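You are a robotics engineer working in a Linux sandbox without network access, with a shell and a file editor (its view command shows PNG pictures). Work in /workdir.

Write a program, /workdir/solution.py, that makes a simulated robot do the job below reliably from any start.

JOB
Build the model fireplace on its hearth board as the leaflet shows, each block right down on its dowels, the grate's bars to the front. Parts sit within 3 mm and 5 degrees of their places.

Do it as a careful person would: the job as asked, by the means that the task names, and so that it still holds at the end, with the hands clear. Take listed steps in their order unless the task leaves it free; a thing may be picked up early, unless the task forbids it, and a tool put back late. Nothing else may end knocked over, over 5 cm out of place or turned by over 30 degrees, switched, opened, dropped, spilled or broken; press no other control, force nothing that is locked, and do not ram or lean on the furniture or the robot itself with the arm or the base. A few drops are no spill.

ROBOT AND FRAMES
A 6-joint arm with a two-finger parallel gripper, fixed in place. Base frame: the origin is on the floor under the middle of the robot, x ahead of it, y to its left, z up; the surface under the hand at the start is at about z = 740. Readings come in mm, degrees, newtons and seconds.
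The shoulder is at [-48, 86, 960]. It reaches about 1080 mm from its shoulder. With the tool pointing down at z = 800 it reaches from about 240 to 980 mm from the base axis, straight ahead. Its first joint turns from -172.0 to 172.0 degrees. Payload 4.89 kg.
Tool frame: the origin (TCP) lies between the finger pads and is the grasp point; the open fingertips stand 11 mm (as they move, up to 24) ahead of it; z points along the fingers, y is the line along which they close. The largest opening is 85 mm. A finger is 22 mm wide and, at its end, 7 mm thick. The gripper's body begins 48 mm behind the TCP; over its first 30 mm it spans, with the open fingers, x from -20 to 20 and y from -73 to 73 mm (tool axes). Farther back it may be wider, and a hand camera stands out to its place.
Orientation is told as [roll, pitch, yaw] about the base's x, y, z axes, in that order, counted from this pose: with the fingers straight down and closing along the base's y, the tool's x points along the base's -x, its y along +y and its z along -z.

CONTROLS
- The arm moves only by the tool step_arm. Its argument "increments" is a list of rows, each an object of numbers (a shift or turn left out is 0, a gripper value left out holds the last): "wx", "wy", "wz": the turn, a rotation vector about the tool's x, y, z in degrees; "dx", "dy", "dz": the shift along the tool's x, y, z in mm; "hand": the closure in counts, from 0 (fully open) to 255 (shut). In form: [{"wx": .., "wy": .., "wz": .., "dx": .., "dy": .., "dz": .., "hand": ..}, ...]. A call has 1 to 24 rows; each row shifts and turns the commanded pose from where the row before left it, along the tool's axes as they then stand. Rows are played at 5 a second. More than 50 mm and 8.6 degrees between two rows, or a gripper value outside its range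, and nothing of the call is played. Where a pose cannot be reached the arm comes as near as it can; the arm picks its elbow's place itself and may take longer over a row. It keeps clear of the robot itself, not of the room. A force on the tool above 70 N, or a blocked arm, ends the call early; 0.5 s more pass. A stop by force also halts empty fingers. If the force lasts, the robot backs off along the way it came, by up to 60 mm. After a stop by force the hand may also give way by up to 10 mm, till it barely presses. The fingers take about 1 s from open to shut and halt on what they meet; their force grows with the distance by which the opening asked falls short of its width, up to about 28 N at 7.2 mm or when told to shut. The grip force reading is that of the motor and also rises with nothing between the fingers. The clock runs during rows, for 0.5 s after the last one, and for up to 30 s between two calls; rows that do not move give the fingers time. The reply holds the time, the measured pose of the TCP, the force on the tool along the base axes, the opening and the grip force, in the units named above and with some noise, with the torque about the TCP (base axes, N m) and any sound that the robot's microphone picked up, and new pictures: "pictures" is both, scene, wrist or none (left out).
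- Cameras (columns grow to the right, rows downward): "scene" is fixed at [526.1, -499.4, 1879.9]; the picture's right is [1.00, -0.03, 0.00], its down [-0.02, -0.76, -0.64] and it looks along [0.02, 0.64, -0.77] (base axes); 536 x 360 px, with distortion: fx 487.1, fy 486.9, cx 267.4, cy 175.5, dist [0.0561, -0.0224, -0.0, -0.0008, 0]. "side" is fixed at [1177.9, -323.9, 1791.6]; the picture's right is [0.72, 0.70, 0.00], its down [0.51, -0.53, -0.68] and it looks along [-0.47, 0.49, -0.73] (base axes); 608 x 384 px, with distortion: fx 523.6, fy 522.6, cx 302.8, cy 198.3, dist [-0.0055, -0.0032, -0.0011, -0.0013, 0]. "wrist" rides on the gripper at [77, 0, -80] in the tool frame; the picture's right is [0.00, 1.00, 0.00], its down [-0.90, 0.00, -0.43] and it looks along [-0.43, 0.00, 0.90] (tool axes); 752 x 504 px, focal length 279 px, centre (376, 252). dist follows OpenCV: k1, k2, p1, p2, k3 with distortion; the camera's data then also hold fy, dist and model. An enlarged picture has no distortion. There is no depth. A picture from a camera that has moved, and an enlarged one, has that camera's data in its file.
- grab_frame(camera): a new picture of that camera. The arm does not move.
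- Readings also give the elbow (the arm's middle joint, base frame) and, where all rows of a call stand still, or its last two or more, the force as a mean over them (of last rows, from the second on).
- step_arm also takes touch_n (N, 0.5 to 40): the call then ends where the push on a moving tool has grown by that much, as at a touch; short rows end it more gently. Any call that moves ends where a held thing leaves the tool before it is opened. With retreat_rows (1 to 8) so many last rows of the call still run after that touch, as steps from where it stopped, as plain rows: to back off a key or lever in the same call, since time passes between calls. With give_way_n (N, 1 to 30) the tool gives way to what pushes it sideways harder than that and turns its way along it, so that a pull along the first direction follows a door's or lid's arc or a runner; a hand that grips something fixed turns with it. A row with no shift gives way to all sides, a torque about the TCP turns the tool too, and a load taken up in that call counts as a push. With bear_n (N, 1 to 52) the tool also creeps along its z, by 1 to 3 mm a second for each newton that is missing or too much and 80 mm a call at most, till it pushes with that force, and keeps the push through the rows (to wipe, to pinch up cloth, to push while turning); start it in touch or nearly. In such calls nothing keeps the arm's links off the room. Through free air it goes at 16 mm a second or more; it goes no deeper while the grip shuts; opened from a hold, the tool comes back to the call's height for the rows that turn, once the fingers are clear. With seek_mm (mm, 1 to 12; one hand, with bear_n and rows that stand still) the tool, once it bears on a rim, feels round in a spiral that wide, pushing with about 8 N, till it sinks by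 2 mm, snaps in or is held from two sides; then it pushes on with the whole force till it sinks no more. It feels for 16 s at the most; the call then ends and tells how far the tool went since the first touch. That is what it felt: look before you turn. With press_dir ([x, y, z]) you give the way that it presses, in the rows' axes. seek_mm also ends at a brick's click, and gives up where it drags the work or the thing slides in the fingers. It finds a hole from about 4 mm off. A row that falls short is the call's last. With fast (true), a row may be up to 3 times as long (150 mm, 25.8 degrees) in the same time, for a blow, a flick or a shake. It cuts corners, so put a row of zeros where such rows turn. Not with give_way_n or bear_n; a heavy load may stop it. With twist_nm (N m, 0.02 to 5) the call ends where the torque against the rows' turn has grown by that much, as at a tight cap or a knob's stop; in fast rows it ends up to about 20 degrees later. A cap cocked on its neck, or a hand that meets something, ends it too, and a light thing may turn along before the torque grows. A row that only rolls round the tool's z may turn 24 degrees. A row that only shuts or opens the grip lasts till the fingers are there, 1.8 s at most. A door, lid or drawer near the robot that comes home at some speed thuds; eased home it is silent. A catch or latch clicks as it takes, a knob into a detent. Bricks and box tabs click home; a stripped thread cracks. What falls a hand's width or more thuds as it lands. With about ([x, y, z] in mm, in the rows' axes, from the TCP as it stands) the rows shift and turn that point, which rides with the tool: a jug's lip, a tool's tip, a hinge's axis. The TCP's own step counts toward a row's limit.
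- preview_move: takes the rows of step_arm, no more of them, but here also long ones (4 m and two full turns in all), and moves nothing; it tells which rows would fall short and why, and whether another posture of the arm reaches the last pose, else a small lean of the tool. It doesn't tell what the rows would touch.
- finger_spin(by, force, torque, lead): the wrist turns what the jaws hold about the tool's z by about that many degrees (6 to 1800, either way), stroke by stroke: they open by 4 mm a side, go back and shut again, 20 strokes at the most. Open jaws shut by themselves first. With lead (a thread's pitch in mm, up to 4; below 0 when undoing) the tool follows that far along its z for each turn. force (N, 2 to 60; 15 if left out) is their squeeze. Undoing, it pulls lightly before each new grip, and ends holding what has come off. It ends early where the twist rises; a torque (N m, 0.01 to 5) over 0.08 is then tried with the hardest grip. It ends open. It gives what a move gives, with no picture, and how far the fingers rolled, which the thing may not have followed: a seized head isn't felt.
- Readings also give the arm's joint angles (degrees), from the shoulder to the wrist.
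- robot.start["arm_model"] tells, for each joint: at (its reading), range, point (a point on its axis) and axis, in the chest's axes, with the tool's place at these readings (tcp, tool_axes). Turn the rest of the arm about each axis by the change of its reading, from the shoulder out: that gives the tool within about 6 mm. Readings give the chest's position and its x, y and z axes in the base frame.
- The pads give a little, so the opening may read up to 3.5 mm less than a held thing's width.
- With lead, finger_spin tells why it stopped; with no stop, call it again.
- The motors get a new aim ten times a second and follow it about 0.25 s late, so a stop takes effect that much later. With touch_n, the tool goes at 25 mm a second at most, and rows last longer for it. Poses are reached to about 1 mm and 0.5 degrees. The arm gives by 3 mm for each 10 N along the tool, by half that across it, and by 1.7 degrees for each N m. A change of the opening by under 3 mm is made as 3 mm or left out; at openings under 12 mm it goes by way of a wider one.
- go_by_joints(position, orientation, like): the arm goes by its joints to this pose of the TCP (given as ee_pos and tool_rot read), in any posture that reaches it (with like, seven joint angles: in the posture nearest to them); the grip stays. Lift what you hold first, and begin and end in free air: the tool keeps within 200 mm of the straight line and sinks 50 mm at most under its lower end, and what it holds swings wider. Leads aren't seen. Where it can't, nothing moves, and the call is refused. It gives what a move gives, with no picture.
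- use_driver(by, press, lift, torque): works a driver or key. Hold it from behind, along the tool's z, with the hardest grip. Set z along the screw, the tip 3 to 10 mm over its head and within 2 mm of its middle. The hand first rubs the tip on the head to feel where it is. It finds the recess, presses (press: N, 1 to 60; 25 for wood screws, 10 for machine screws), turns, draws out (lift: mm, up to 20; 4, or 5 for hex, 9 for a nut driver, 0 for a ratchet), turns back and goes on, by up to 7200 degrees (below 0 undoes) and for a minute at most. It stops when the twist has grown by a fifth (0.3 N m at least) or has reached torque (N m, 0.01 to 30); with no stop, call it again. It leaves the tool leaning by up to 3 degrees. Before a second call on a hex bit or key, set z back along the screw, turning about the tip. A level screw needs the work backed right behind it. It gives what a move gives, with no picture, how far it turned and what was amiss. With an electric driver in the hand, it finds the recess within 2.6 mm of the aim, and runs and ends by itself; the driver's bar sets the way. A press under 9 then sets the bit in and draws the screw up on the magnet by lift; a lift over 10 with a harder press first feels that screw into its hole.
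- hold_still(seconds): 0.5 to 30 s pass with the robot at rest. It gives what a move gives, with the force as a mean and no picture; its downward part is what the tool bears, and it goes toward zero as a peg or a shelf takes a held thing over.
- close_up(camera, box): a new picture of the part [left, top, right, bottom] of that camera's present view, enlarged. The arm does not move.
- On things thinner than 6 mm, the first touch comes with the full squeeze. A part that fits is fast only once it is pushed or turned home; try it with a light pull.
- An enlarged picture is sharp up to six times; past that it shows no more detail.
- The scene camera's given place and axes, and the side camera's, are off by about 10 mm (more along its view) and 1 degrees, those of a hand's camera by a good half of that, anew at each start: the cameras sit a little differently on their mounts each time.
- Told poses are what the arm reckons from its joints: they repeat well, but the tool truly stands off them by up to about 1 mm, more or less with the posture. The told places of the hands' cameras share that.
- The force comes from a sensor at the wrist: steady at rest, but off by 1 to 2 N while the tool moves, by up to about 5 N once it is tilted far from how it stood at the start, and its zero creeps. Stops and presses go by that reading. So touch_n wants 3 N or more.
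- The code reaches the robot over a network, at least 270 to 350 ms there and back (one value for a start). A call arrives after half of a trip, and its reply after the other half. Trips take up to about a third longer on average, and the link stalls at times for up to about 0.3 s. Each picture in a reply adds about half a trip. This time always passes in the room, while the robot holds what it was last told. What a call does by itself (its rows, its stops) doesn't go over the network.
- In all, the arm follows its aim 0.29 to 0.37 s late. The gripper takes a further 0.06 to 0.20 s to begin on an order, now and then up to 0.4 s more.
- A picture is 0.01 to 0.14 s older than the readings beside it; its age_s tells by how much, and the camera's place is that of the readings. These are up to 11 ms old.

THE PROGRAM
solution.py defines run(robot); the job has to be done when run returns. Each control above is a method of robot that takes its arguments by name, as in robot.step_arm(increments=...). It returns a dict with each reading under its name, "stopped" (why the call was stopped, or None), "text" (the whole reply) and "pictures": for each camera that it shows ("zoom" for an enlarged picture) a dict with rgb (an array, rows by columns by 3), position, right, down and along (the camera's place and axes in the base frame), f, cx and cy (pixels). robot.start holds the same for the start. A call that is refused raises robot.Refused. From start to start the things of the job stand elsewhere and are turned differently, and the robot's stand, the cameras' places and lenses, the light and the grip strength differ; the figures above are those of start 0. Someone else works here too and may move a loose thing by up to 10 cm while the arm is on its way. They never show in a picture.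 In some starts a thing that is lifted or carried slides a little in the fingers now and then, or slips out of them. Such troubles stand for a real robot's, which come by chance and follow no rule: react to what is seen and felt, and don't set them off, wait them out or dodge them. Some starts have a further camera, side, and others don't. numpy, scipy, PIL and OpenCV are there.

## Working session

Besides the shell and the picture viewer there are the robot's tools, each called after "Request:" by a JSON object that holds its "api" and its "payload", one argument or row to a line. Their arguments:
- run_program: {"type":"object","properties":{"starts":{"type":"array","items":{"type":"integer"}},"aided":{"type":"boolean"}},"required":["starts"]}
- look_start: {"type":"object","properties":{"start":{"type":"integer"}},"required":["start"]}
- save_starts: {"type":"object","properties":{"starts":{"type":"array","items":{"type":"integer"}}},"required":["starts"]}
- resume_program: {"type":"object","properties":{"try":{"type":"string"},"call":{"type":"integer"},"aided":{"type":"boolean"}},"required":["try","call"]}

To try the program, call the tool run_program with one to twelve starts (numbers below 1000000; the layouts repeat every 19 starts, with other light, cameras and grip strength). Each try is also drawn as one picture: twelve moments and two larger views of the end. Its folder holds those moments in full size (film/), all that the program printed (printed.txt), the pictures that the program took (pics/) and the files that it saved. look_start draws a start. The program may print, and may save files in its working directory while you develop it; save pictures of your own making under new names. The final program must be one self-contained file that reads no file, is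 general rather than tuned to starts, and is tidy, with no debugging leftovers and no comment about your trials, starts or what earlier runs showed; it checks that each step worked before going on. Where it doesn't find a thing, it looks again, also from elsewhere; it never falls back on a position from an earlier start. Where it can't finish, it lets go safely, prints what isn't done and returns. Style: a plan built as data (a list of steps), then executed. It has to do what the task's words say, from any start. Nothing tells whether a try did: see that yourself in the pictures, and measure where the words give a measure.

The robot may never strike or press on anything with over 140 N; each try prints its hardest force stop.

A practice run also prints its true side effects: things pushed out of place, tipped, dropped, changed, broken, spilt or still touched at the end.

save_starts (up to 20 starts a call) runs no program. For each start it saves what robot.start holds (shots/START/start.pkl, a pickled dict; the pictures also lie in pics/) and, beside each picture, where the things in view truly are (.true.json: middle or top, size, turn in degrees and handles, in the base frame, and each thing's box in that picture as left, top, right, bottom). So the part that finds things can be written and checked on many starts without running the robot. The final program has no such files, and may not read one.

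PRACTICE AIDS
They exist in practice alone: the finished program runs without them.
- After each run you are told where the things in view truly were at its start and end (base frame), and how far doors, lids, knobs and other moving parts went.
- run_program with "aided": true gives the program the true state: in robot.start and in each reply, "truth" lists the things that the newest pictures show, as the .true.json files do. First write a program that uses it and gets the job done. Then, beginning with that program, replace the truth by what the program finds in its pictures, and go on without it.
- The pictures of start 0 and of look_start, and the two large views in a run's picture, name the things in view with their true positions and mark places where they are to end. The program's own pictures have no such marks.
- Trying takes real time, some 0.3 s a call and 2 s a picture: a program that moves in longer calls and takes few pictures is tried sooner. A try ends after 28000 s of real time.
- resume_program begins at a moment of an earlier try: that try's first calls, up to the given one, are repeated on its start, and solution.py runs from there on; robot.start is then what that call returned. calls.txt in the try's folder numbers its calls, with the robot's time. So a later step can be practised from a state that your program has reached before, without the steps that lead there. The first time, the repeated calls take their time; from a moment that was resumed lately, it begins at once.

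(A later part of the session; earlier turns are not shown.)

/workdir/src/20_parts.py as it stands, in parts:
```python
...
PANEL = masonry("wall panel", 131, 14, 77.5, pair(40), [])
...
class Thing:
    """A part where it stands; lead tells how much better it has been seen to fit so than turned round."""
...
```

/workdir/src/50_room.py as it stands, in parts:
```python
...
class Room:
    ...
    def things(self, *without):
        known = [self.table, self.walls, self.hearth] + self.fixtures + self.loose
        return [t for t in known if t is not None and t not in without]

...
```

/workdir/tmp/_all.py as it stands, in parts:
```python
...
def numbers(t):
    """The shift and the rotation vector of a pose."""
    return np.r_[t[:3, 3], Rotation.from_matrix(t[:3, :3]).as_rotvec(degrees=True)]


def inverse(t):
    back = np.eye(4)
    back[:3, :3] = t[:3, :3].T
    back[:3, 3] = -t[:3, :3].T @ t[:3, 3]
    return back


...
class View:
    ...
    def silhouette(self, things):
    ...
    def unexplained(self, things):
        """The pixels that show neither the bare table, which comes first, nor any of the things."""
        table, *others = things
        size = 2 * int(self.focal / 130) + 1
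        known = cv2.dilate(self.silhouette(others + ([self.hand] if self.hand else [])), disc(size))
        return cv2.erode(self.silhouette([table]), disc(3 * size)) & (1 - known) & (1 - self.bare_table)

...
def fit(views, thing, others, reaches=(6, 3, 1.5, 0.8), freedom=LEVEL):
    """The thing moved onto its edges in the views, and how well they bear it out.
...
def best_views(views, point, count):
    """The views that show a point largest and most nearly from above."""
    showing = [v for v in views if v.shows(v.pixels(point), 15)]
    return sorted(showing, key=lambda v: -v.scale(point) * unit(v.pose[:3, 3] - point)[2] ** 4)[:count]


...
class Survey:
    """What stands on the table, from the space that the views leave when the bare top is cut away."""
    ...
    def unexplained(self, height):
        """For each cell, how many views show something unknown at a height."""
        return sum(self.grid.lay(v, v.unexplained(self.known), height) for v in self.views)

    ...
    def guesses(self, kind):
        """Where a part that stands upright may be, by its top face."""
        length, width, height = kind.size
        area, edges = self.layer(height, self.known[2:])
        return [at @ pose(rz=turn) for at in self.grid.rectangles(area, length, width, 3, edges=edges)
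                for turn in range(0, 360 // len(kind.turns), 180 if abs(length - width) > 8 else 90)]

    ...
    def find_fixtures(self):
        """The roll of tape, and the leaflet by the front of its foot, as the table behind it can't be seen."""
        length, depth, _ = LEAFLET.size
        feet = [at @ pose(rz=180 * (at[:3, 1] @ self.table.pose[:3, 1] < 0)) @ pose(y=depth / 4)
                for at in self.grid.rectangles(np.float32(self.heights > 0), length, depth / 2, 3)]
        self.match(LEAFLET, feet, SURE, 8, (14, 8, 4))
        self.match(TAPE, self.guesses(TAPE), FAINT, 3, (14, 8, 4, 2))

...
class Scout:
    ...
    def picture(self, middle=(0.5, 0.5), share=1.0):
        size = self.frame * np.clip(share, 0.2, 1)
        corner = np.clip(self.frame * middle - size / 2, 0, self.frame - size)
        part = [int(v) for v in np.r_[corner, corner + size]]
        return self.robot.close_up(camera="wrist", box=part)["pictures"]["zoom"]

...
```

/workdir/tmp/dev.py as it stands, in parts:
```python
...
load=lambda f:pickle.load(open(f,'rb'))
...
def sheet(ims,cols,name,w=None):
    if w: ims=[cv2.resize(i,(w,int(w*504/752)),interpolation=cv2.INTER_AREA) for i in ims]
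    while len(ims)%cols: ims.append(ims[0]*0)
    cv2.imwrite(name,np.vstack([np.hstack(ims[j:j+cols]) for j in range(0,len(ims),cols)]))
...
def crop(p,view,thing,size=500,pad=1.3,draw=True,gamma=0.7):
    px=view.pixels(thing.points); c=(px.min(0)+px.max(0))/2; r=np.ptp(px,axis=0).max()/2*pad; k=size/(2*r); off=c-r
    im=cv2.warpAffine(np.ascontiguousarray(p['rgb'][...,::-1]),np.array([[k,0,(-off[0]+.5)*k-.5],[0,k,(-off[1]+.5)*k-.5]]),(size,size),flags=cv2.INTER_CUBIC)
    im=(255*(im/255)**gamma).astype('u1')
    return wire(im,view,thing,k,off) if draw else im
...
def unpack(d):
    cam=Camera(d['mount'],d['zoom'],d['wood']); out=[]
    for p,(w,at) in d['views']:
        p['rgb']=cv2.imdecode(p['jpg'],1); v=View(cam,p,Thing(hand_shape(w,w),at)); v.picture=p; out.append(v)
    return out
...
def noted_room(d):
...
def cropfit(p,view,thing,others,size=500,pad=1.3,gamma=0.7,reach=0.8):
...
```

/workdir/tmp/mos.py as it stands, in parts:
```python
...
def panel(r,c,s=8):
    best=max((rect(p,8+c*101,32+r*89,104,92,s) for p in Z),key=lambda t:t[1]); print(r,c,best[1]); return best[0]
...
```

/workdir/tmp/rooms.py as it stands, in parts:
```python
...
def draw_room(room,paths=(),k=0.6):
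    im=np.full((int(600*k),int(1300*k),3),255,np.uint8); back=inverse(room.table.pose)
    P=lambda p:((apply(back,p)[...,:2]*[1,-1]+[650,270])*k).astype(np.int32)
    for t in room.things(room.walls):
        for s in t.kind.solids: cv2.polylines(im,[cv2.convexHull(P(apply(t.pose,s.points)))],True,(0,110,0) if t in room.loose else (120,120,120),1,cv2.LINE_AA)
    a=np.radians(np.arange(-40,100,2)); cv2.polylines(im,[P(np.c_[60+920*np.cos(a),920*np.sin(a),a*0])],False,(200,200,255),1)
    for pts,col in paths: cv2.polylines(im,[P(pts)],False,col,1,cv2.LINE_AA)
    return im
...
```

```bash
cd /workdir && cat src/45_search.py; cat tmp/rooms.py; cat tmp/t41.py
```

```text
# ---------------------------------------------------------------- finding things

GLIMPSE, FAINT, SURE, CLEAR = 0.3, 0.42, 0.5, 0.6


class Grid:
    """A level grid round a frame's origin, onto which pictures are laid at any height."""

    def __init__(self, frame, length, depth, cell):
        self.cell = cell
        self.shape = int(length / cell), int(depth / cell)
        self.frame = frame @ pose(-length / 2, -depth / 2)

    def lay(self, view, image, height=0.0, outside=0):
        seen = inverse(view.pose) @ raised(self.frame, height)
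        focal = view.focal * view.camera.zoom
        lens = np.array([[focal, 0, view.centre[0]], [0, focal, view.centre[1]], [0, 0, 1]])
        warp = lens @ (seen[:3, [0, 1, 3]] * [self.cell, self.cell, 1])
        return cv2.warpPerspective(image.astype(np.float32), warp, self.shape, borderValue=outside,
                                   flags=cv2.INTER_NEAREST | cv2.WARP_INVERSE_MAP)

    def place(self, column, row, turn):
        return self.frame @ pose(column * self.cell, row * self.cell, rz=turn)

    def outline(self, mask):
        """The pose, length and width of the least rectangle round a mask."""
        (column, row), (length, width), turn = cv2.minAreaRect(cv2.findNonZero(mask.astype(np.uint8)))
        if length < width:
            length, width, turn = width, length, turn + 90
        return self.place(column, row, turn), (length + 1) * self.cell, (width + 1) * self.cell

    def rectangles(self, area, length, width, count, rim=np.inf, edges=None):
        """The poses at which a rectangle, or its rim alone, best fits a map of areas and one of edges."""
        reach = int((np.hypot(length, width) / 2 + 12) / self.cell)
        x, y = np.mgrid[-reach:reach + 1, -reach:reach + 1][::-1] * self.cell
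        turns = np.arange(0, 180, np.clip(300 / max(length, width), 2, 15))
        size = [fft.next_fast_len(n + reach) for n in area.shape]
        maps = [fft.fft2(m, size) for m in ([area] if edges is None else [area, edges])]
        best, turn = np.zeros((2, *area.shape), np.float32)
        for angle in turns:
            c, s = np.cos(np.radians(angle)), np.sin(np.radians(angle))
            along, across = np.abs(c * x + s * y) - length / 2, np.abs(c * y - s * x) - width / 2
            out = np.maximum(along, across)
            inner, outer, line = (out < -1) & (out > -rim), (out > 2) & (out < 9), np.exp(-(out / self.cell) ** 2)
            kernels = [inner / inner.sum() - 0.6 * outer / outer.sum(),
                       2 * line / line.sum() * np.sign(along - across) * complex(c, -s) ** 2]
            score = fft.ifft2(sum(m * fft.fft2(k.astype(np.complex64), size) for m, k in zip(maps, kernels)))
            score = score.real[reach:, reach:][:area.shape[0], :area.shape[1]]
            turn[score > best] = angle
            best = np.maximum(best, score)
        for _ in range(count):
            _, score, _, (column, row) = cv2.minMaxLoc(best)
            if score > 0.25:
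                yield self.place(column, row, turn[row, column])
            cv2.circle(best, (column, row), int((min(length, width) / 4 + 4) / self.cell), 0, -1)


def blobs(mask, least):
    """The connected pieces of a mask with at least so many cells, the largest first."""
    count, labels, stats, _ = cv2.connectedComponentsWithStats(mask.astype(np.uint8))
    areas = stats[:, cv2.CC_STAT_AREA]
    return [labels == k for k in sorted(range(1, count), key=lambda k: -areas[k]) if areas[k] >= least]


def find_table(views, height):
    """The table and the walls round it, from the wood that the views show."""
    grid = Grid(pose(400, 0, height), 2400, 2400, 4.0)
    votes = sum(grid.lay(view, view.bare_table) for view in views)
    pieces = blobs(cv2.morphologyEx(np.uint8(votes > 0), cv2.MORPH_OPEN, disc(21)), 1500)
    if not pieces:
        raise Trouble("the table is not in sight")
    at, length, depth = grid.outline(np.any(pieces, axis=0))
    if at[:3, 1] @ at[:3, 3] < 0:
        at = at @ pose(rz=180)
    return [Thing(kind, at) for kind in furniture(length, depth)]


def ground(things, points):
    """The height of the topmost thing under each point; the table comes first."""
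    probes = Boxes([pose(*point[:2]) for point in points], np.zeros((len(points), 3)))
    return np.maximum(probes.lifts(Boxes.joined([t.boxes for t in things])), things[0].pose[2, 3])


def best_views(views, point, count):
    """The views that show a point largest and most nearly from above."""
    showing = [v for v in views if v.shows(v.pixels(point), 15)]
    return sorted(showing, key=lambda v: -v.scale(point) * unit(v.pose[:3, 3] - point)[2] ** 4)[:count]


def find_hearth(views, table, kind):
    """The hearth board by its red rim, and its front by the slab that lies on it."""
    grid = Grid(table.pose, *table.kind.size[:2], 4.0)
    fits = []
    for view in views:
        rim = (view.colour[..., 1] > 0.06) & (view.colour[..., 0] > -0.05)
        for at in grid.rectangles(grid.lay(view, rim, HEARTH.size[2]), *HEARTH.size[:2], 1, rim=20):
            fits += [fit([view], Thing(kind, at @ pose(rz=turn)), [table], (10, 6, 3, 1.5),
                         (10, 10, 8, 1, 1, 5)) for turn in (0, 180)]
    hearth, sure = max(fits, key=lambda f: f[1], default=(None, 0))
    if sure < SURE:
        raise Trouble("the hearth board is not in sight")
    return Thing(kind, pose(*hearth.pose[:2, 3], table.pose[2, 3], rz=heading(hearth.pose[:, 0])))


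class Fall:
    """The search for a fallen part: many poses, each let down on what is there, are tried on the views."""

    STRIDE = 4

    def __init__(self, views, known, kind, place):
        self.known, self.kind, self.place = known[:1] + known[2:], kind, place
        self.views = sorted(best_views(views, place, len(views)), key=lambda view: -view.scale(place))[:6]
        self.maps = [self.evidence(view) for view in self.views]
        self.grid = Grid(pose(*place[:2]), 480, 480, 4.0)
        cells = [self.grid.place(column, row, 0)[:3, 3] for row, column in np.ndindex(self.grid.shape)]
        self.ground = cv2.erode(np.float32(ground(self.known, cells)).reshape(self.grid.shape), disc(3))
        marks = np.array(list(itertools.product((-1, -0.8, -0.4, 0, 0.4, 0.8, 1), repeat=3)))
        marks = marks[np.isin((np.abs(marks) == 1).sum(1), (1, 2))]
        self.points, self.outward = marks * kind.size / 2, np.trunc(marks)
        on_edge = np.abs(self.outward).sum(1) == 2
        spans = np.where(self.outward, 1, np.array(kind.size) / 5).prod(1)
        self.area, self.length = spans * ~on_edge, spans * on_edge
        self.along = (self.outward == 0) * on_edge[:, None]

    def evidence(self, view):
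        """Coarse maps: the odds for the part against what is known there, that thing's distance, and edges."""
        rows, columns = np.mgrid[0:view.shape[1]:self.STRIDE, 0:view.shape[0]:self.STRIDE]
        solids, depth = view.cast(np.c_[columns.ravel(), rows.ravel()].astype(float), self.known)
        names = finishes(solids)
        colour = cv2.blur(view.colour, (self.STRIDE,) * 2)[rows, columns].reshape(-1, 3)

        def like(finish):
            return np.exp(-0.5 * np.square((colour - finish) / [0.1, 0.07, 0.55]).sum(1))

        usual = like([FINISH[name] for name in names])
        own = np.max([like(FINISH[name]) for name in set(finishes(self.kind.solids)) - {"wood", "log", "hole"}], 0)
        odds = (own - usual) / (own + usual + 0.05) * (np.isfinite(depth) & ~np.isin(names, ("hand", "paper")))
        edges = cv2.GaussianBlur(view.edges(2.0), (0, 0), 2.0)[rows, columns]
        return np.float32(np.dstack([np.c_[odds, np.minimum(depth, 2000)].reshape(edges.shape), edges]))

    def sunk(self, points):
        """How far the deepest of some points lies under the top of what is there."""
        cells = apply(inverse(self.grid.frame), points)[..., :2] / self.grid.cell
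        return (View.sample(self.ground, cells.round()) - points[..., 2]).max(-1)

    def tried(self, poses):
        """Let poses of the part's middle down till they touch. Returns how far the views bear each out."""
        turns, total = poses[:, :3, :3].transpose(0, 2, 1), np.zeros(len(poses))
        points = self.points @ turns + poses[:, None, :3, 3]
        rise = self.sunk(points)
        poses[:, 2, 3] += rise
        points[..., 2] += rise[:, None]
        for view, maps in zip(self.views, self.maps):
            sight = view.pose[:3, 3] - points
            distance = np.linalg.norm(sight, axis=2)
            facing = (sight @ poses[:, :3, :3] * self.outward).max(2) / distance
            pixels = view.pixels(points)
            odds, depth, *edge = np.moveaxis(View.sample(maps, pixels / self.STRIDE), 2, 0)
            x, y = np.moveaxis(unit(view.pixels(points + self.along @ turns) - pixels), 2, 0)
            lined = edge[0] * (y * y - x * x) - edge[1] * 2 * x * y
            seen = (facing > 0) & (distance < depth + 6)
            total = total + (seen * facing * odds) @ self.area + 8 * (seen * lined) @ self.length
        return total

    def likeliest(self, spread):
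        """The pose of the part's bulk, by random steps uphill from many beginnings."""
        random = np.random.default_rng(0)
        rests = itertools.islice(itertools.cycle(self.kind.all_rests), 2000)
        poses = np.array([pose(rz=random.uniform(0, 360)) @ rest for rest in rests] * 2)
        poses[2000:, :3, :3] = Rotation.random(2000, random).as_matrix()
        poses[:, :3, 3] = self.place + random.normal(0, spread, (len(poses), 3))
        scores = np.concatenate([self.tried(some) for some in np.split(poses, 4)])
        for keep, reach in zip(np.geomspace(200, 10, 24).astype(int), np.geomspace(10, 1, 24)):
            steps = random.normal(0, reach, (800 // keep * keep, 6))
            steps[:keep] = steps[random.random(steps.shape) < 0.5] = 0
            poses = np.tile(poses[np.argsort(-scores)[:keep]], (800 // keep, 1, 1))
            poses[:, :3, :3] = Rotation.from_rotvec(1.5 * steps[:, 3:], True).as_matrix() @ poses[:, :3, :3]
            poses[:, :3, 3] += steps[:, :3]
            scores = self.tried(poses).reshape(-1, keep)
            poses, scores = poses[scores.argmax(0) * keep + np.arange(keep)], scores.max(0)
        return poses[scores.argmax()] @ pose(*-self.kind.body.mean(0))


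class Survey:
    """What stands on the table, from the space that the views leave when the bare top is cut away."""

    LEVELS = [*range(0, 88, 4), *range(88, 200, 12)]

    def __init__(self, views, known, likely):
        self.views, self.known, self.likely = [], list(known), list(likely)
        self.table = known[0]
        self.grid = Grid(self.table.pose, *self.table.kind.size[:2], 2.0)
        self.heights = np.full(self.grid.shape[::-1], self.LEVELS[-1])
        self.add(views)

    def add(self, views):
        self.views += views
        for view in views:
            bare = cv2.erode(view.bare_table, disc(3))
            for below, height in itertools.pairwise(self.LEVELS):
                self.heights[(self.heights >= height) & (self.grid.lay(view, bare, height) > 0)] = below

    def unexplained(self, height):
        """For each cell, how many views show something unknown at a height."""
        return sum(self.grid.lay(v, v.unexplained(self.known), height) for v in self.views)

    def layer(self, height, beside):
        """At a height: the share of the views that show something unknown, and their edges there."""
        area, edges, count = 0, 0, 0.5
        for view in self.views:
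            free = 1 - view.silhouette(beside + [view.hand])
            laid = self.grid.lay(view, np.dstack([view.lines, view.unexplained(self.known), free]), height)
            turn = np.exp(2j * np.radians(heading(view.pose[:3, 0] @ self.grid.frame[:3, :3])))
            edges = edges + (laid[..., 0] - 1j * laid[..., 1]) * laid[..., 3] * np.complex64(turn)
            area, count = area + laid[..., 2], count + laid[..., 3]
        return area / count, edges / count

    def match(self, kind, guesses, least=SURE, count=3, reaches=(6, 3, 1.5, 1)):
        """The guess that the pictures bear out best, fitted to them; None if they bear out none."""
        things = [t for t in self.likely if t.kind is kind] + [Thing(kind, at) for at in guesses]
        fits = [fit(best_views(self.views, t.middle, count), t, self.known, reaches) for t in things]
        taken = Boxes.joined([t.boxes for t in self.known[2:]])
        for thing, sure in sorted(fits, key=lambda f: -f[1]):
            if sure > least and thing.boxes.gap(taken) > -DOWEL - 1:
                note_sure(thing, sure)
                self.known.append(thing)
                return thing
        return None

    def guesses(self, kind):
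        """Where a part that stands upright may be, by its top face."""
        length, width, height = kind.size
        area, edges = self.layer(height, self.known[2:])
        return [at @ pose(rz=turn) for at in self.grid.rectangles(area, length, width, 3, edges=edges)
                for turn in range(0, 360 // len(kind.turns), 180 if abs(length - width) > 8 else 90)]

    def locate(self, kind, place):
        """Roughly where a part lies that has fallen far or near from a place."""
        return Fall(self.views, self.known, kind, place).likeliest(75)[:3, 3]

    def propose(self, kind, place):
        """Add how a part most likely lies at a place to the poses that are worth trying."""
        fall = Fall(self.views, self.known, kind, place)
        at, views, known = fall.likeliest(35), fall.views[:4], fall.known
        flips = [Thing(kind, at @ flip) for flip in kind.flips]
        depths = np.array([fall.sunk(flip.points) for flip in flips])
        part, sure = max((fit(views, flip, known, (4, 2, 1.5, 1), ANYHOW)
                          for flip in itertools.compress(flips, depths < depths.min() + DOWEL - 2)),
                         key=lambda f: f[1])
        level = moved(lying(kind, part.pose), np.r_[part.middle[:2], ground(known, [part.middle])])
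        flat, flat_sure = fit(views, Thing(kind, level), known, (2, 1.5, 1))
        note("fallen " + kind.name, None, part, sure, [10 * flat_sure, *part.pose[2, :3] * 10])
        self.likely.append(flat if apart(level, part.pose)[1] < 4 and flat_sure > 0.7 * sure else part)

    def find_fixtures(self):
        """The roll of tape, and the leaflet by the front of its foot, as the table behind it can't be seen."""
        length, depth, _ = LEAFLET.size
        feet = [at @ pose(rz=180 * (at[:3, 1] @ self.table.pose[:3, 1] < 0)) @ pose(y=depth / 4)
                for at in self.grid.rectangles(np.float32(self.heights > 0), length, depth / 2, 3)]
        self.match(LEAFLET, feet, SURE, 8, (14, 8, 4))
        self.match(TAPE, self.guesses(TAPE), FAINT, 3, (14, 8, 4, 2))

    def leftovers(self, views=2):
        """The spots where at least so many views show something unknown."""
        unknown = np.uint8((self.heights > 0) & (self.unexplained(6) >= views))
        return blobs(cv2.morphologyEx(cv2.morphologyEx(unknown, cv2.MORPH_CLOSE, disc(3)), cv2.MORPH_OPEN, disc(5)), 30)

    def clutter(self):
        """Boxes round whatever else stands on the table; a small spot is low, or under a part its shadow."""
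        solids, level = [], self.table.pose[2, 3]
        for blob in self.leftovers():
            at, size, _ = self.grid.outline(blob)
            if size < 45 and ground(self.known[:1] + self.known[2:], [at[:3, 3]]) > level + 1:
                continue
            for low, high in [(0, 30), (30, 60), (60, 90), (90, 200)]:
                if low < 2 * size and (blob & (self.heights > low)).sum() > 20:
                    at, length, width = self.grid.outline(blob & (self.heights > low))
                    solids.append(Solid("stone", corners(block(length + 10, width + 10, high)), at))
        return [Thing(Kind("clutter", (0, 0, 0), solids), np.eye(4))] if solids else []
exec(open('/workdir/tmp/dev.py').read())
sys.path.insert(0,'/workdir/tmp'); from lay import things as lay_things
def true_room(s):
    T=lay_things(s); st=load(f'/workdir/shots/{s}/start.pkl'); room=Room(Kinematics(st))
    at,lf=load('/workdir/tmp/tables.pkl')[s]; at=moved(at,[0,0,740-at[2,3]]); lf=moved(lf,[0,0,740-lf[2,3]])
    room.table,room.walls=[Thing(k,at) for k in furniture(1200,472)]
    th=true_things(T); room.hearth=[t for t in th if t.kind is HEARTH][0]
    room.fixtures=[Thing(LEAFLET,lf)]+[Thing(Kind('clutter',(0,0,0),[Solid('stone',corners(block(70,70,200)),at@pose(-520,165)),Solid('stone',corners(block(112,112,30)),at@pose(509,156))],margin=2.0),np.eye(4))]
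    room.loose=[t for t in th if t.kind not in(HEARTH,LEAFLET)]
    return room
def draw_room(room,paths=(),k=0.6):
    im=np.full((int(600*k),int(1300*k),3),255,np.uint8); back=inverse(room.table.pose)
    P=lambda p:((apply(back,p)[...,:2]*[1,-1]+[650,270])*k).astype(np.int32)
    for t in room.things(room.walls):
        for s in t.kind.solids: cv2.polylines(im,[cv2.convexHull(P(apply(t.pose,s.points)))],True,(0,110,0) if t in room.loose else (120,120,120),1,cv2.LINE_AA)
    a=np.radians(np.arange(-40,100,2)); cv2.polylines(im,[P(np.c_[60+920*np.cos(a),920*np.sin(a),a*0])],False,(200,200,255),1)
    for pts,col in paths: cv2.polylines(im,[P(pts)],False,col,1,cv2.LINE_AA)
    return im
def add_part(room,step,place):
    solids=room.hearth.kind.solids+[Solid(s.finish,s.points,place) for s in step.kind.solids]
    room.hearth=Thing(Kind(HEARTH.name,HEARTH.size,solids),room.hearth.pose)
exec(open('/workdir/tmp/rooms.py').read())
for f in sorted(glob.glob('/workdir/runs/021_*/n*_survey.pkl')):
    d=load(f); room=noted_room(d); T=d['truth']; s=''
    for t in room.fixtures+room.loose:
        n=t.kind.name
        if n=='clutter':
            s+=' clutter%s'%[tuple(np.round(apply(inverse(room.table.pose),so.frame[:3,3])[:2]).astype(int).tolist()) for so in t.kind.solids if so.own[:,2].max()==30]; continue
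        c=[x for x in T if x['name'].endswith(n)]
        if not c: s+=' '+n[:4]; continue
        mid=apply(t.pose,(t.kind.points.min(0)+t.kind.points.max(0))/2)
        x=min(c,key=lambda x:np.linalg.norm(x['centre']-mid)); e=np.linalg.norm((x['centre']-mid)[:2]); dy=wrapped(x['yaw']-heading(t.pose[:,0]))
        if t.kind.turns==(0,180): dy=(dy+90)%180-90
        if t.kind.round: dy=0
        if e>3 or abs(dy)>5: s+=f' {n}:{e:.0f}mm,{dy:.0f}deg'
    print(f[14:-11],s)
```

```bash
cd /workdir && ls runs/027_start58 | grep -E "survey|fallen" | head -20; sed -n 1,12p runs/027_start58/log.txt | cut -c1-200;  sed -n '/^16[0-9] c46/,/^21[0-9]/p' runs/027_start58/log.txt | grep -v settle | cut -c1-170 | head -40; grep -n "arm fell short" -B6 runs/027_start58/log.txt | cut -c1-200
```

```text
n001_survey.pkl
n003_survey.pkl
n010_survey.pkl
n028_survey.pkl
n038_survey.pkl
n057_survey.pkl
n064_survey.pkl
n069_survey.pkl
n075_survey.pkl
n078_survey.pkl
n082_survey.pkl
n102_survey.pkl
n110_survey.pkl
n114_survey.pkl
n149_survey.pkl
n169_survey.pkl
n217_survey.pkl
n219_survey.pkl
n238_survey.pkl
n240_survey.pkl
  1 c24 survey     0.00 [] 
  2 c36 calibrated 0.79 [7.1, 8.6, 7.5, 0.0, 3.7, 7.2, 7.8, 8.2, 7.0, 10.0, 0.0, 7.8, 8.8, 7.0, 9.3, 8.7, 8.7] 
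  3 c36 survey     11.00 [8.2, 8.2, 8.1, 7.5, 7.9, 7.8, 6.7, 8.1, 7.9, 8.7, 9.2] 
  4 c41 fallen wall panel 0.44 [2.6, -0.0, -10.0, -0.7] true-est(tool) [139.2, 52.6, 40.1] yaw 3 tilt 0
  5 c41 fallen wall panel 0.33 [1.0, 0.0, 10.0, -0.6] true-est(tool) [220.8, 57.7, 63.3] yaw 4 tilt 0
  6 c46 fallen wall panel 0.51 [3.3, 0.1, 10.0, -0.1] true-est(tool) [-110.3, -55.8, -22.5] yaw -86 tilt 0
  7 c52 fallen wall panel 0.38 [1.1, -0.0, 9.4, 3.4] true-est(tool) [-418.9, -512.2, 235.1] yaw 3 tilt 0
  8 c55 fallen wall panel 0.16 [0.0, 3.3, 8.5, -4.2] true-est(tool) [-239.3, -21.4, -69.8] yaw 77 tilt 0
  9 c58 fallen wall panel 0.82 [0.0, -0.1, 8.4, -5.5] true-est(tool) [267.2, -808.5, -337.3] yaw -87 tilt 0
 10 c58 survey     12.00 [8.2, 8.2, 8.1, 7.5, 7.9, 7.8, 6.7, 8.1, 7.9, 8.7, 9.2, 8.2] 
 11 c58 == grate   1.00 [0.0, -0.0, 0.0, 0.0, 0.0, 26.4, 35.5, 35.5, 0.0, 0.0, 10.0] 
 12 c61 lookout    530.00 [530.0] 
165 c468 press      20.00 [0.3, 0.3] 
166 c468 == right pier 1.00 [-90.0, -29.0, -0.0, -0.0, -27.7, 78.0, 93.0, 49.8, 0.0, 0.0, 10.0] 
167 c470 lookout    460.00 [460.0] 
168 c470 TROUBLE something has been moved 0.00 [] 
169 c486 survey     7.00 [8.2, 7.3, 7.1, 8.3, 7.7, 6.8, 9.6] 
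170 c486 == right pier 1.00 [-90.0, -37.0, 0.0, 0.0, -30.5, 91.4, 101.7, 48.9, 0.0, 0.0, 10.0] 
171 c488 lookout    303.00 [270.0, 33.0] 
172 c491 pre        0.92 [0.6, 0.3, 0.0, 0.0, 0.0, -0.2, 20.0] true-est(tool) [0.4, -0.0, 0.1] yaw -0 tilt 0
173 c494 grip       0.90 [0.2, -0.4, -0.3, 0.4, -0.1, 0.0] 
174 c495 gripped    0.00 [] true-est(tool) [0.4, 4.1, 0.0] yaw -4 tilt 0
175 c498 held       0.80 [0.0, 0.0, 0.0, 0.0, 0.0, 0.0] true-est(tool) [-0.0, 4.0, -0.1] yaw -3 tilt 5
176 c499 hearth     0.70 [-0.2, -0.0, 0.0, 0.0, 0.0, -0.1] true-est(tool) [0.3, -0.1, -0.2] yaw -0 tilt 0
183 c508 push       3.00 [7.4, 0.0, 0.0, 7.7] 
184 c509 push       12.00 [7.2, 0.0, 0.0, 7.4] 
185 c510 held       0.73 [0.0, 0.0, 0.0, 0.0, 0.0, 0.0] true-est(tool) [0.7, 2.2, -0.6] yaw -3 tilt 3
191 c518 push       3.00 [6.9, 0.0, 1.3, 6.9] 
192 c519 push       12.00 [6.7, 0.0, 1.3, 6.8] 
193 c520 held       0.65 [0.0, 0.0, 0.0, 0.0, 0.0, 0.0] true-est(tool) [0.8, 2.7, -1.1] yaw -2 tilt 3
202 c531 push       3.00 [6.7, -0.0, -1.3, 6.7] 
203 c532 push       12.00 [6.6, -0.0, -1.3, 6.6] 
204 c533 held       0.57 [0.0, 0.0, 0.0, 0.0, 0.0, 0.0] true-est(tool) [0.7, 1.4, -0.2] yaw -2 tilt 2
207 c538 push       3.00 [6.7, -1.1, 0.7, 6.8] 
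208 c539 push       12.00 [6.6, -1.1, 0.7, 6.7] 
209 c540 held       0.60 [3.4, 0.0, -5.2, 0.0, 14.7, 0.0] true-est(tool) [-15.2, 1.2, 4.6] yaw -1 tilt 2
210 c543 TROUBLE stopped in row 1: the force on the tool changed by as much as was asked; the commanded pose now lies on the row's line, as far along as the tool got 0.00
72- 71 c227 fallen wall panel 0.26 [2.7, -0.0, 9.9, -1.6] true-est(tool) [-412.7, -517.5, 233.7] yaw 3 tilt 0
73- 72 c227 fallen wall panel 0.30 [0.0, -3.5, 7.0, 6.3] true-est(tool) [240.1, 76.8, 21.9] yaw 68 tilt 0
74- 73 c230 fallen wall panel 0.56 [0.0, 7.2, -6.9, -0.3] true-est(tool) [217.0, -764.0, -288.6] yaw -0 tilt 0
75- 74 c233 fallen wall panel 0.58 [0.0, 0.0, -9.0, -4.3] true-est(tool) [363.2, -239.2, -175.8] yaw -87 tilt 0
76- 75 c233 survey     10.00 [7.1, 8.7, 8.1, 8.5, 9.0, 8.1, 7.7, 8.0, 9.3, 5.3] 
77- 76 c233 == right log rack 1.00 [0.0, 37.0, -0.0, -14.4, -0.0, 34.7, 98.7, 121.4, 0.0, 0.0, 10.0] 
78: 77 c234 TROUBLE the arm fell short 0.00 [] 
```

```bash
cd /workdir && cat > tmp/t53.py <<'EOF'
exec(open('/workdir/tmp/rooms.py').read())
d=load('runs/027_start58/n003_survey.pkl'); vs=unpack(d); room=noted_room(d)
T=load('runs/027_start58/n082_survey.pkl'); r2=noted_room(T); panel=[t for t in r2.loose if t.kind is PANEL][0]
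print(len(vs)); ims=[]
for v in best_views(vs,panel.middle,4):
    print(fit([v],panel,room.things(),(3,1.5,1))[1])
    ims.append(cropfit(v.picture,v,panel,room.things(),370,1.8))
for v in best_views(vs,panel.middle,4):
    p=dict(v.picture); p['rgb']=np.dstack([v.unexplained(room.things()[:3])*255,v.bare_table*128,v.bare_table*0]).astype('u1'); ims.append(crop(p,v,panel,370,1.8))
sheet(ims,4,'tmp/o.png')
s=Survey(vs,[room.table,room.walls,room.hearth],[]); s.find_fixtures(); print([t.kind.name for t in s.known])
for g in s.guesses(PANEL):
    t,sure=fit(best_views(vs,Thing(PANEL,g).middle,3),Thing(PANEL,g),s.known,(6,3,1.5,1)); print(numbers(inverse(panel.pose)@g),sure,numbers(inverse(panel.pose)@t.pose))
print(fit(best_views(vs,panel.middle,3),panel,s.known,(6,3,1.5,1))[1], numbers(inverse(room.table.pose)@panel.pose), room.table.kind.size)
rs=[draw_room(noted_room(load(f'runs/027_start58/n{n:03d}_survey.pkl')),k=0.55) for n in (10,75,82,238)]
sheet(rs,2,'tmp/o2.png')
EOF
python3 tmp/t53.py
```

```text
11
0.0
0.0
0.0
0.0
['table', 'walls', 'hearth board']
[ 383.08 -115.57   -0.      0.      0.     -4.59] 0.1695906432748538 [ 381.74 -117.57   -0.      0.      0.     -3.11]
[ 370.93 -116.11   -0.      0.      0.     -2.3 ] 0.16766467065868262 [ 369.59 -117.53   -0.      0.      0.     -2.13]
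[ 391.02 -116.53   -0.      0.      0.     -2.3 ] 0.10457516339869281 [ 391.91 -119.04   -0.      0.      0.     -1.9 ]
0.8090909090909091 [-295.    204.45    0.      0.      0.      6.88] (1217.663330078125, 484.72747802734375, 0)
```

View /workdir/tmp/o.png

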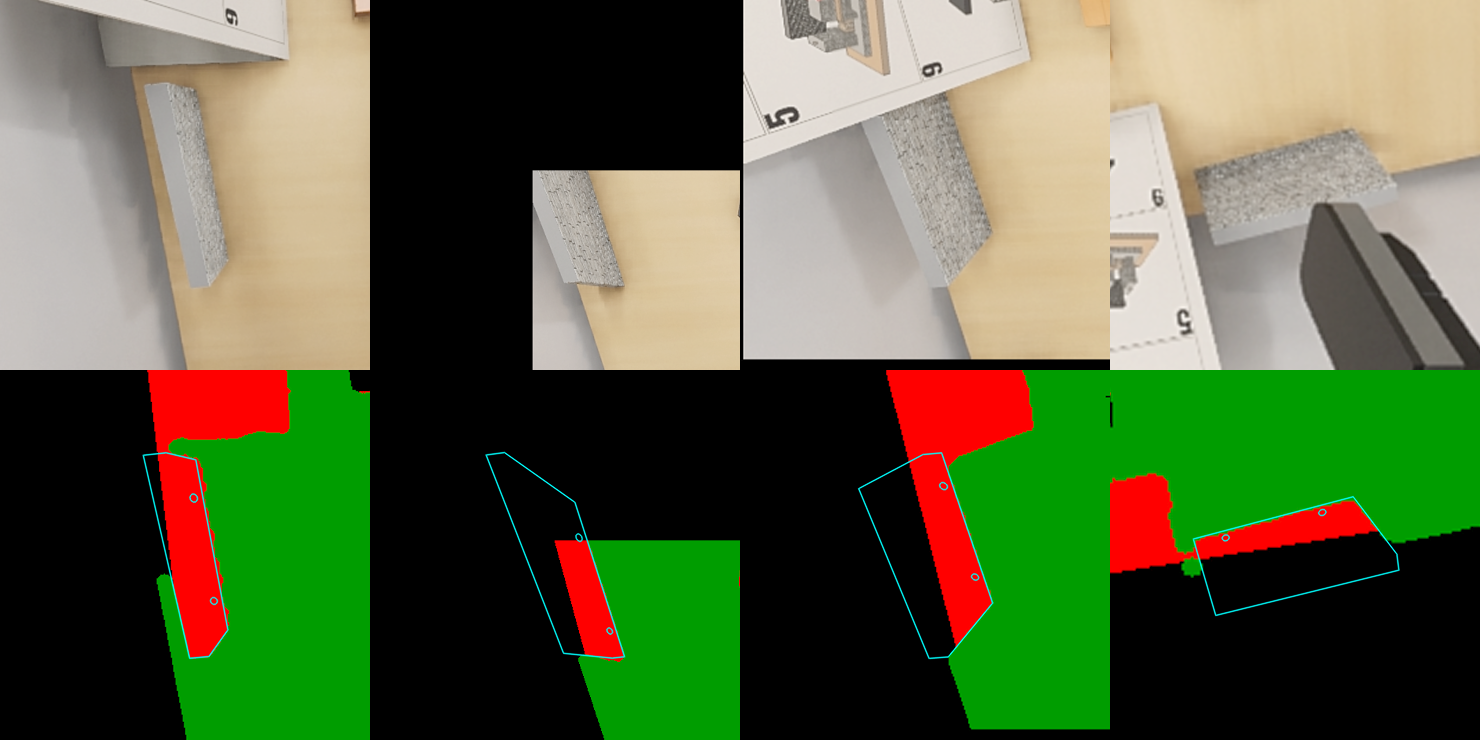

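View /workdir/tmp/o2.png

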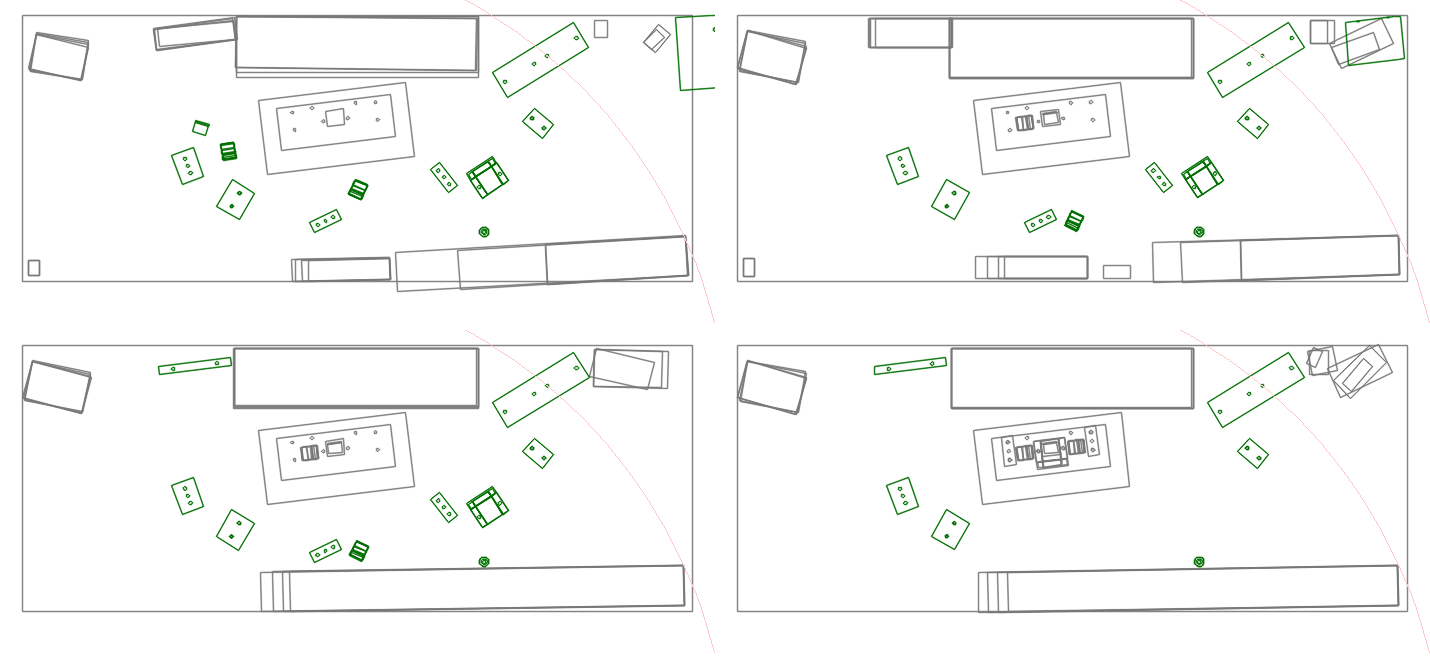

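```bash
cd /workdir && cat > tmp/t54.py <<'EOF'
exec(open('/workdir/tmp/rooms.py').read())
d=load(sys.argv[1]); vs=unpack(d); room=noted_room(d); ims=[]; print(d['wood'])
for v in vs[-int(sys.argv[2]):]:
    im=v.picture['rgb'][...,::-1].copy(); u=v.unexplained(room.things()[:3])
    cs,_=cv2.findContours(u,cv2.RETR_LIST,cv2.CHAIN_APPROX_NONE); cv2.drawContours(im,cs,-1,(0,0,255),2)
    cs,_=cv2.findContours(v.silhouette([room.table]),cv2.RETR_LIST,cv2.CHAIN_APPROX_NONE); cv2.drawContours(im,cs,-1,(255,0,0),1); ims.append(im)
sheet(ims,3,'tmp/o.png',560)
EOF
python3 tmp/t54.py runs/027_start58/n003_survey.pkl 11
```

```text
[0.3  0.02 5.26]
```

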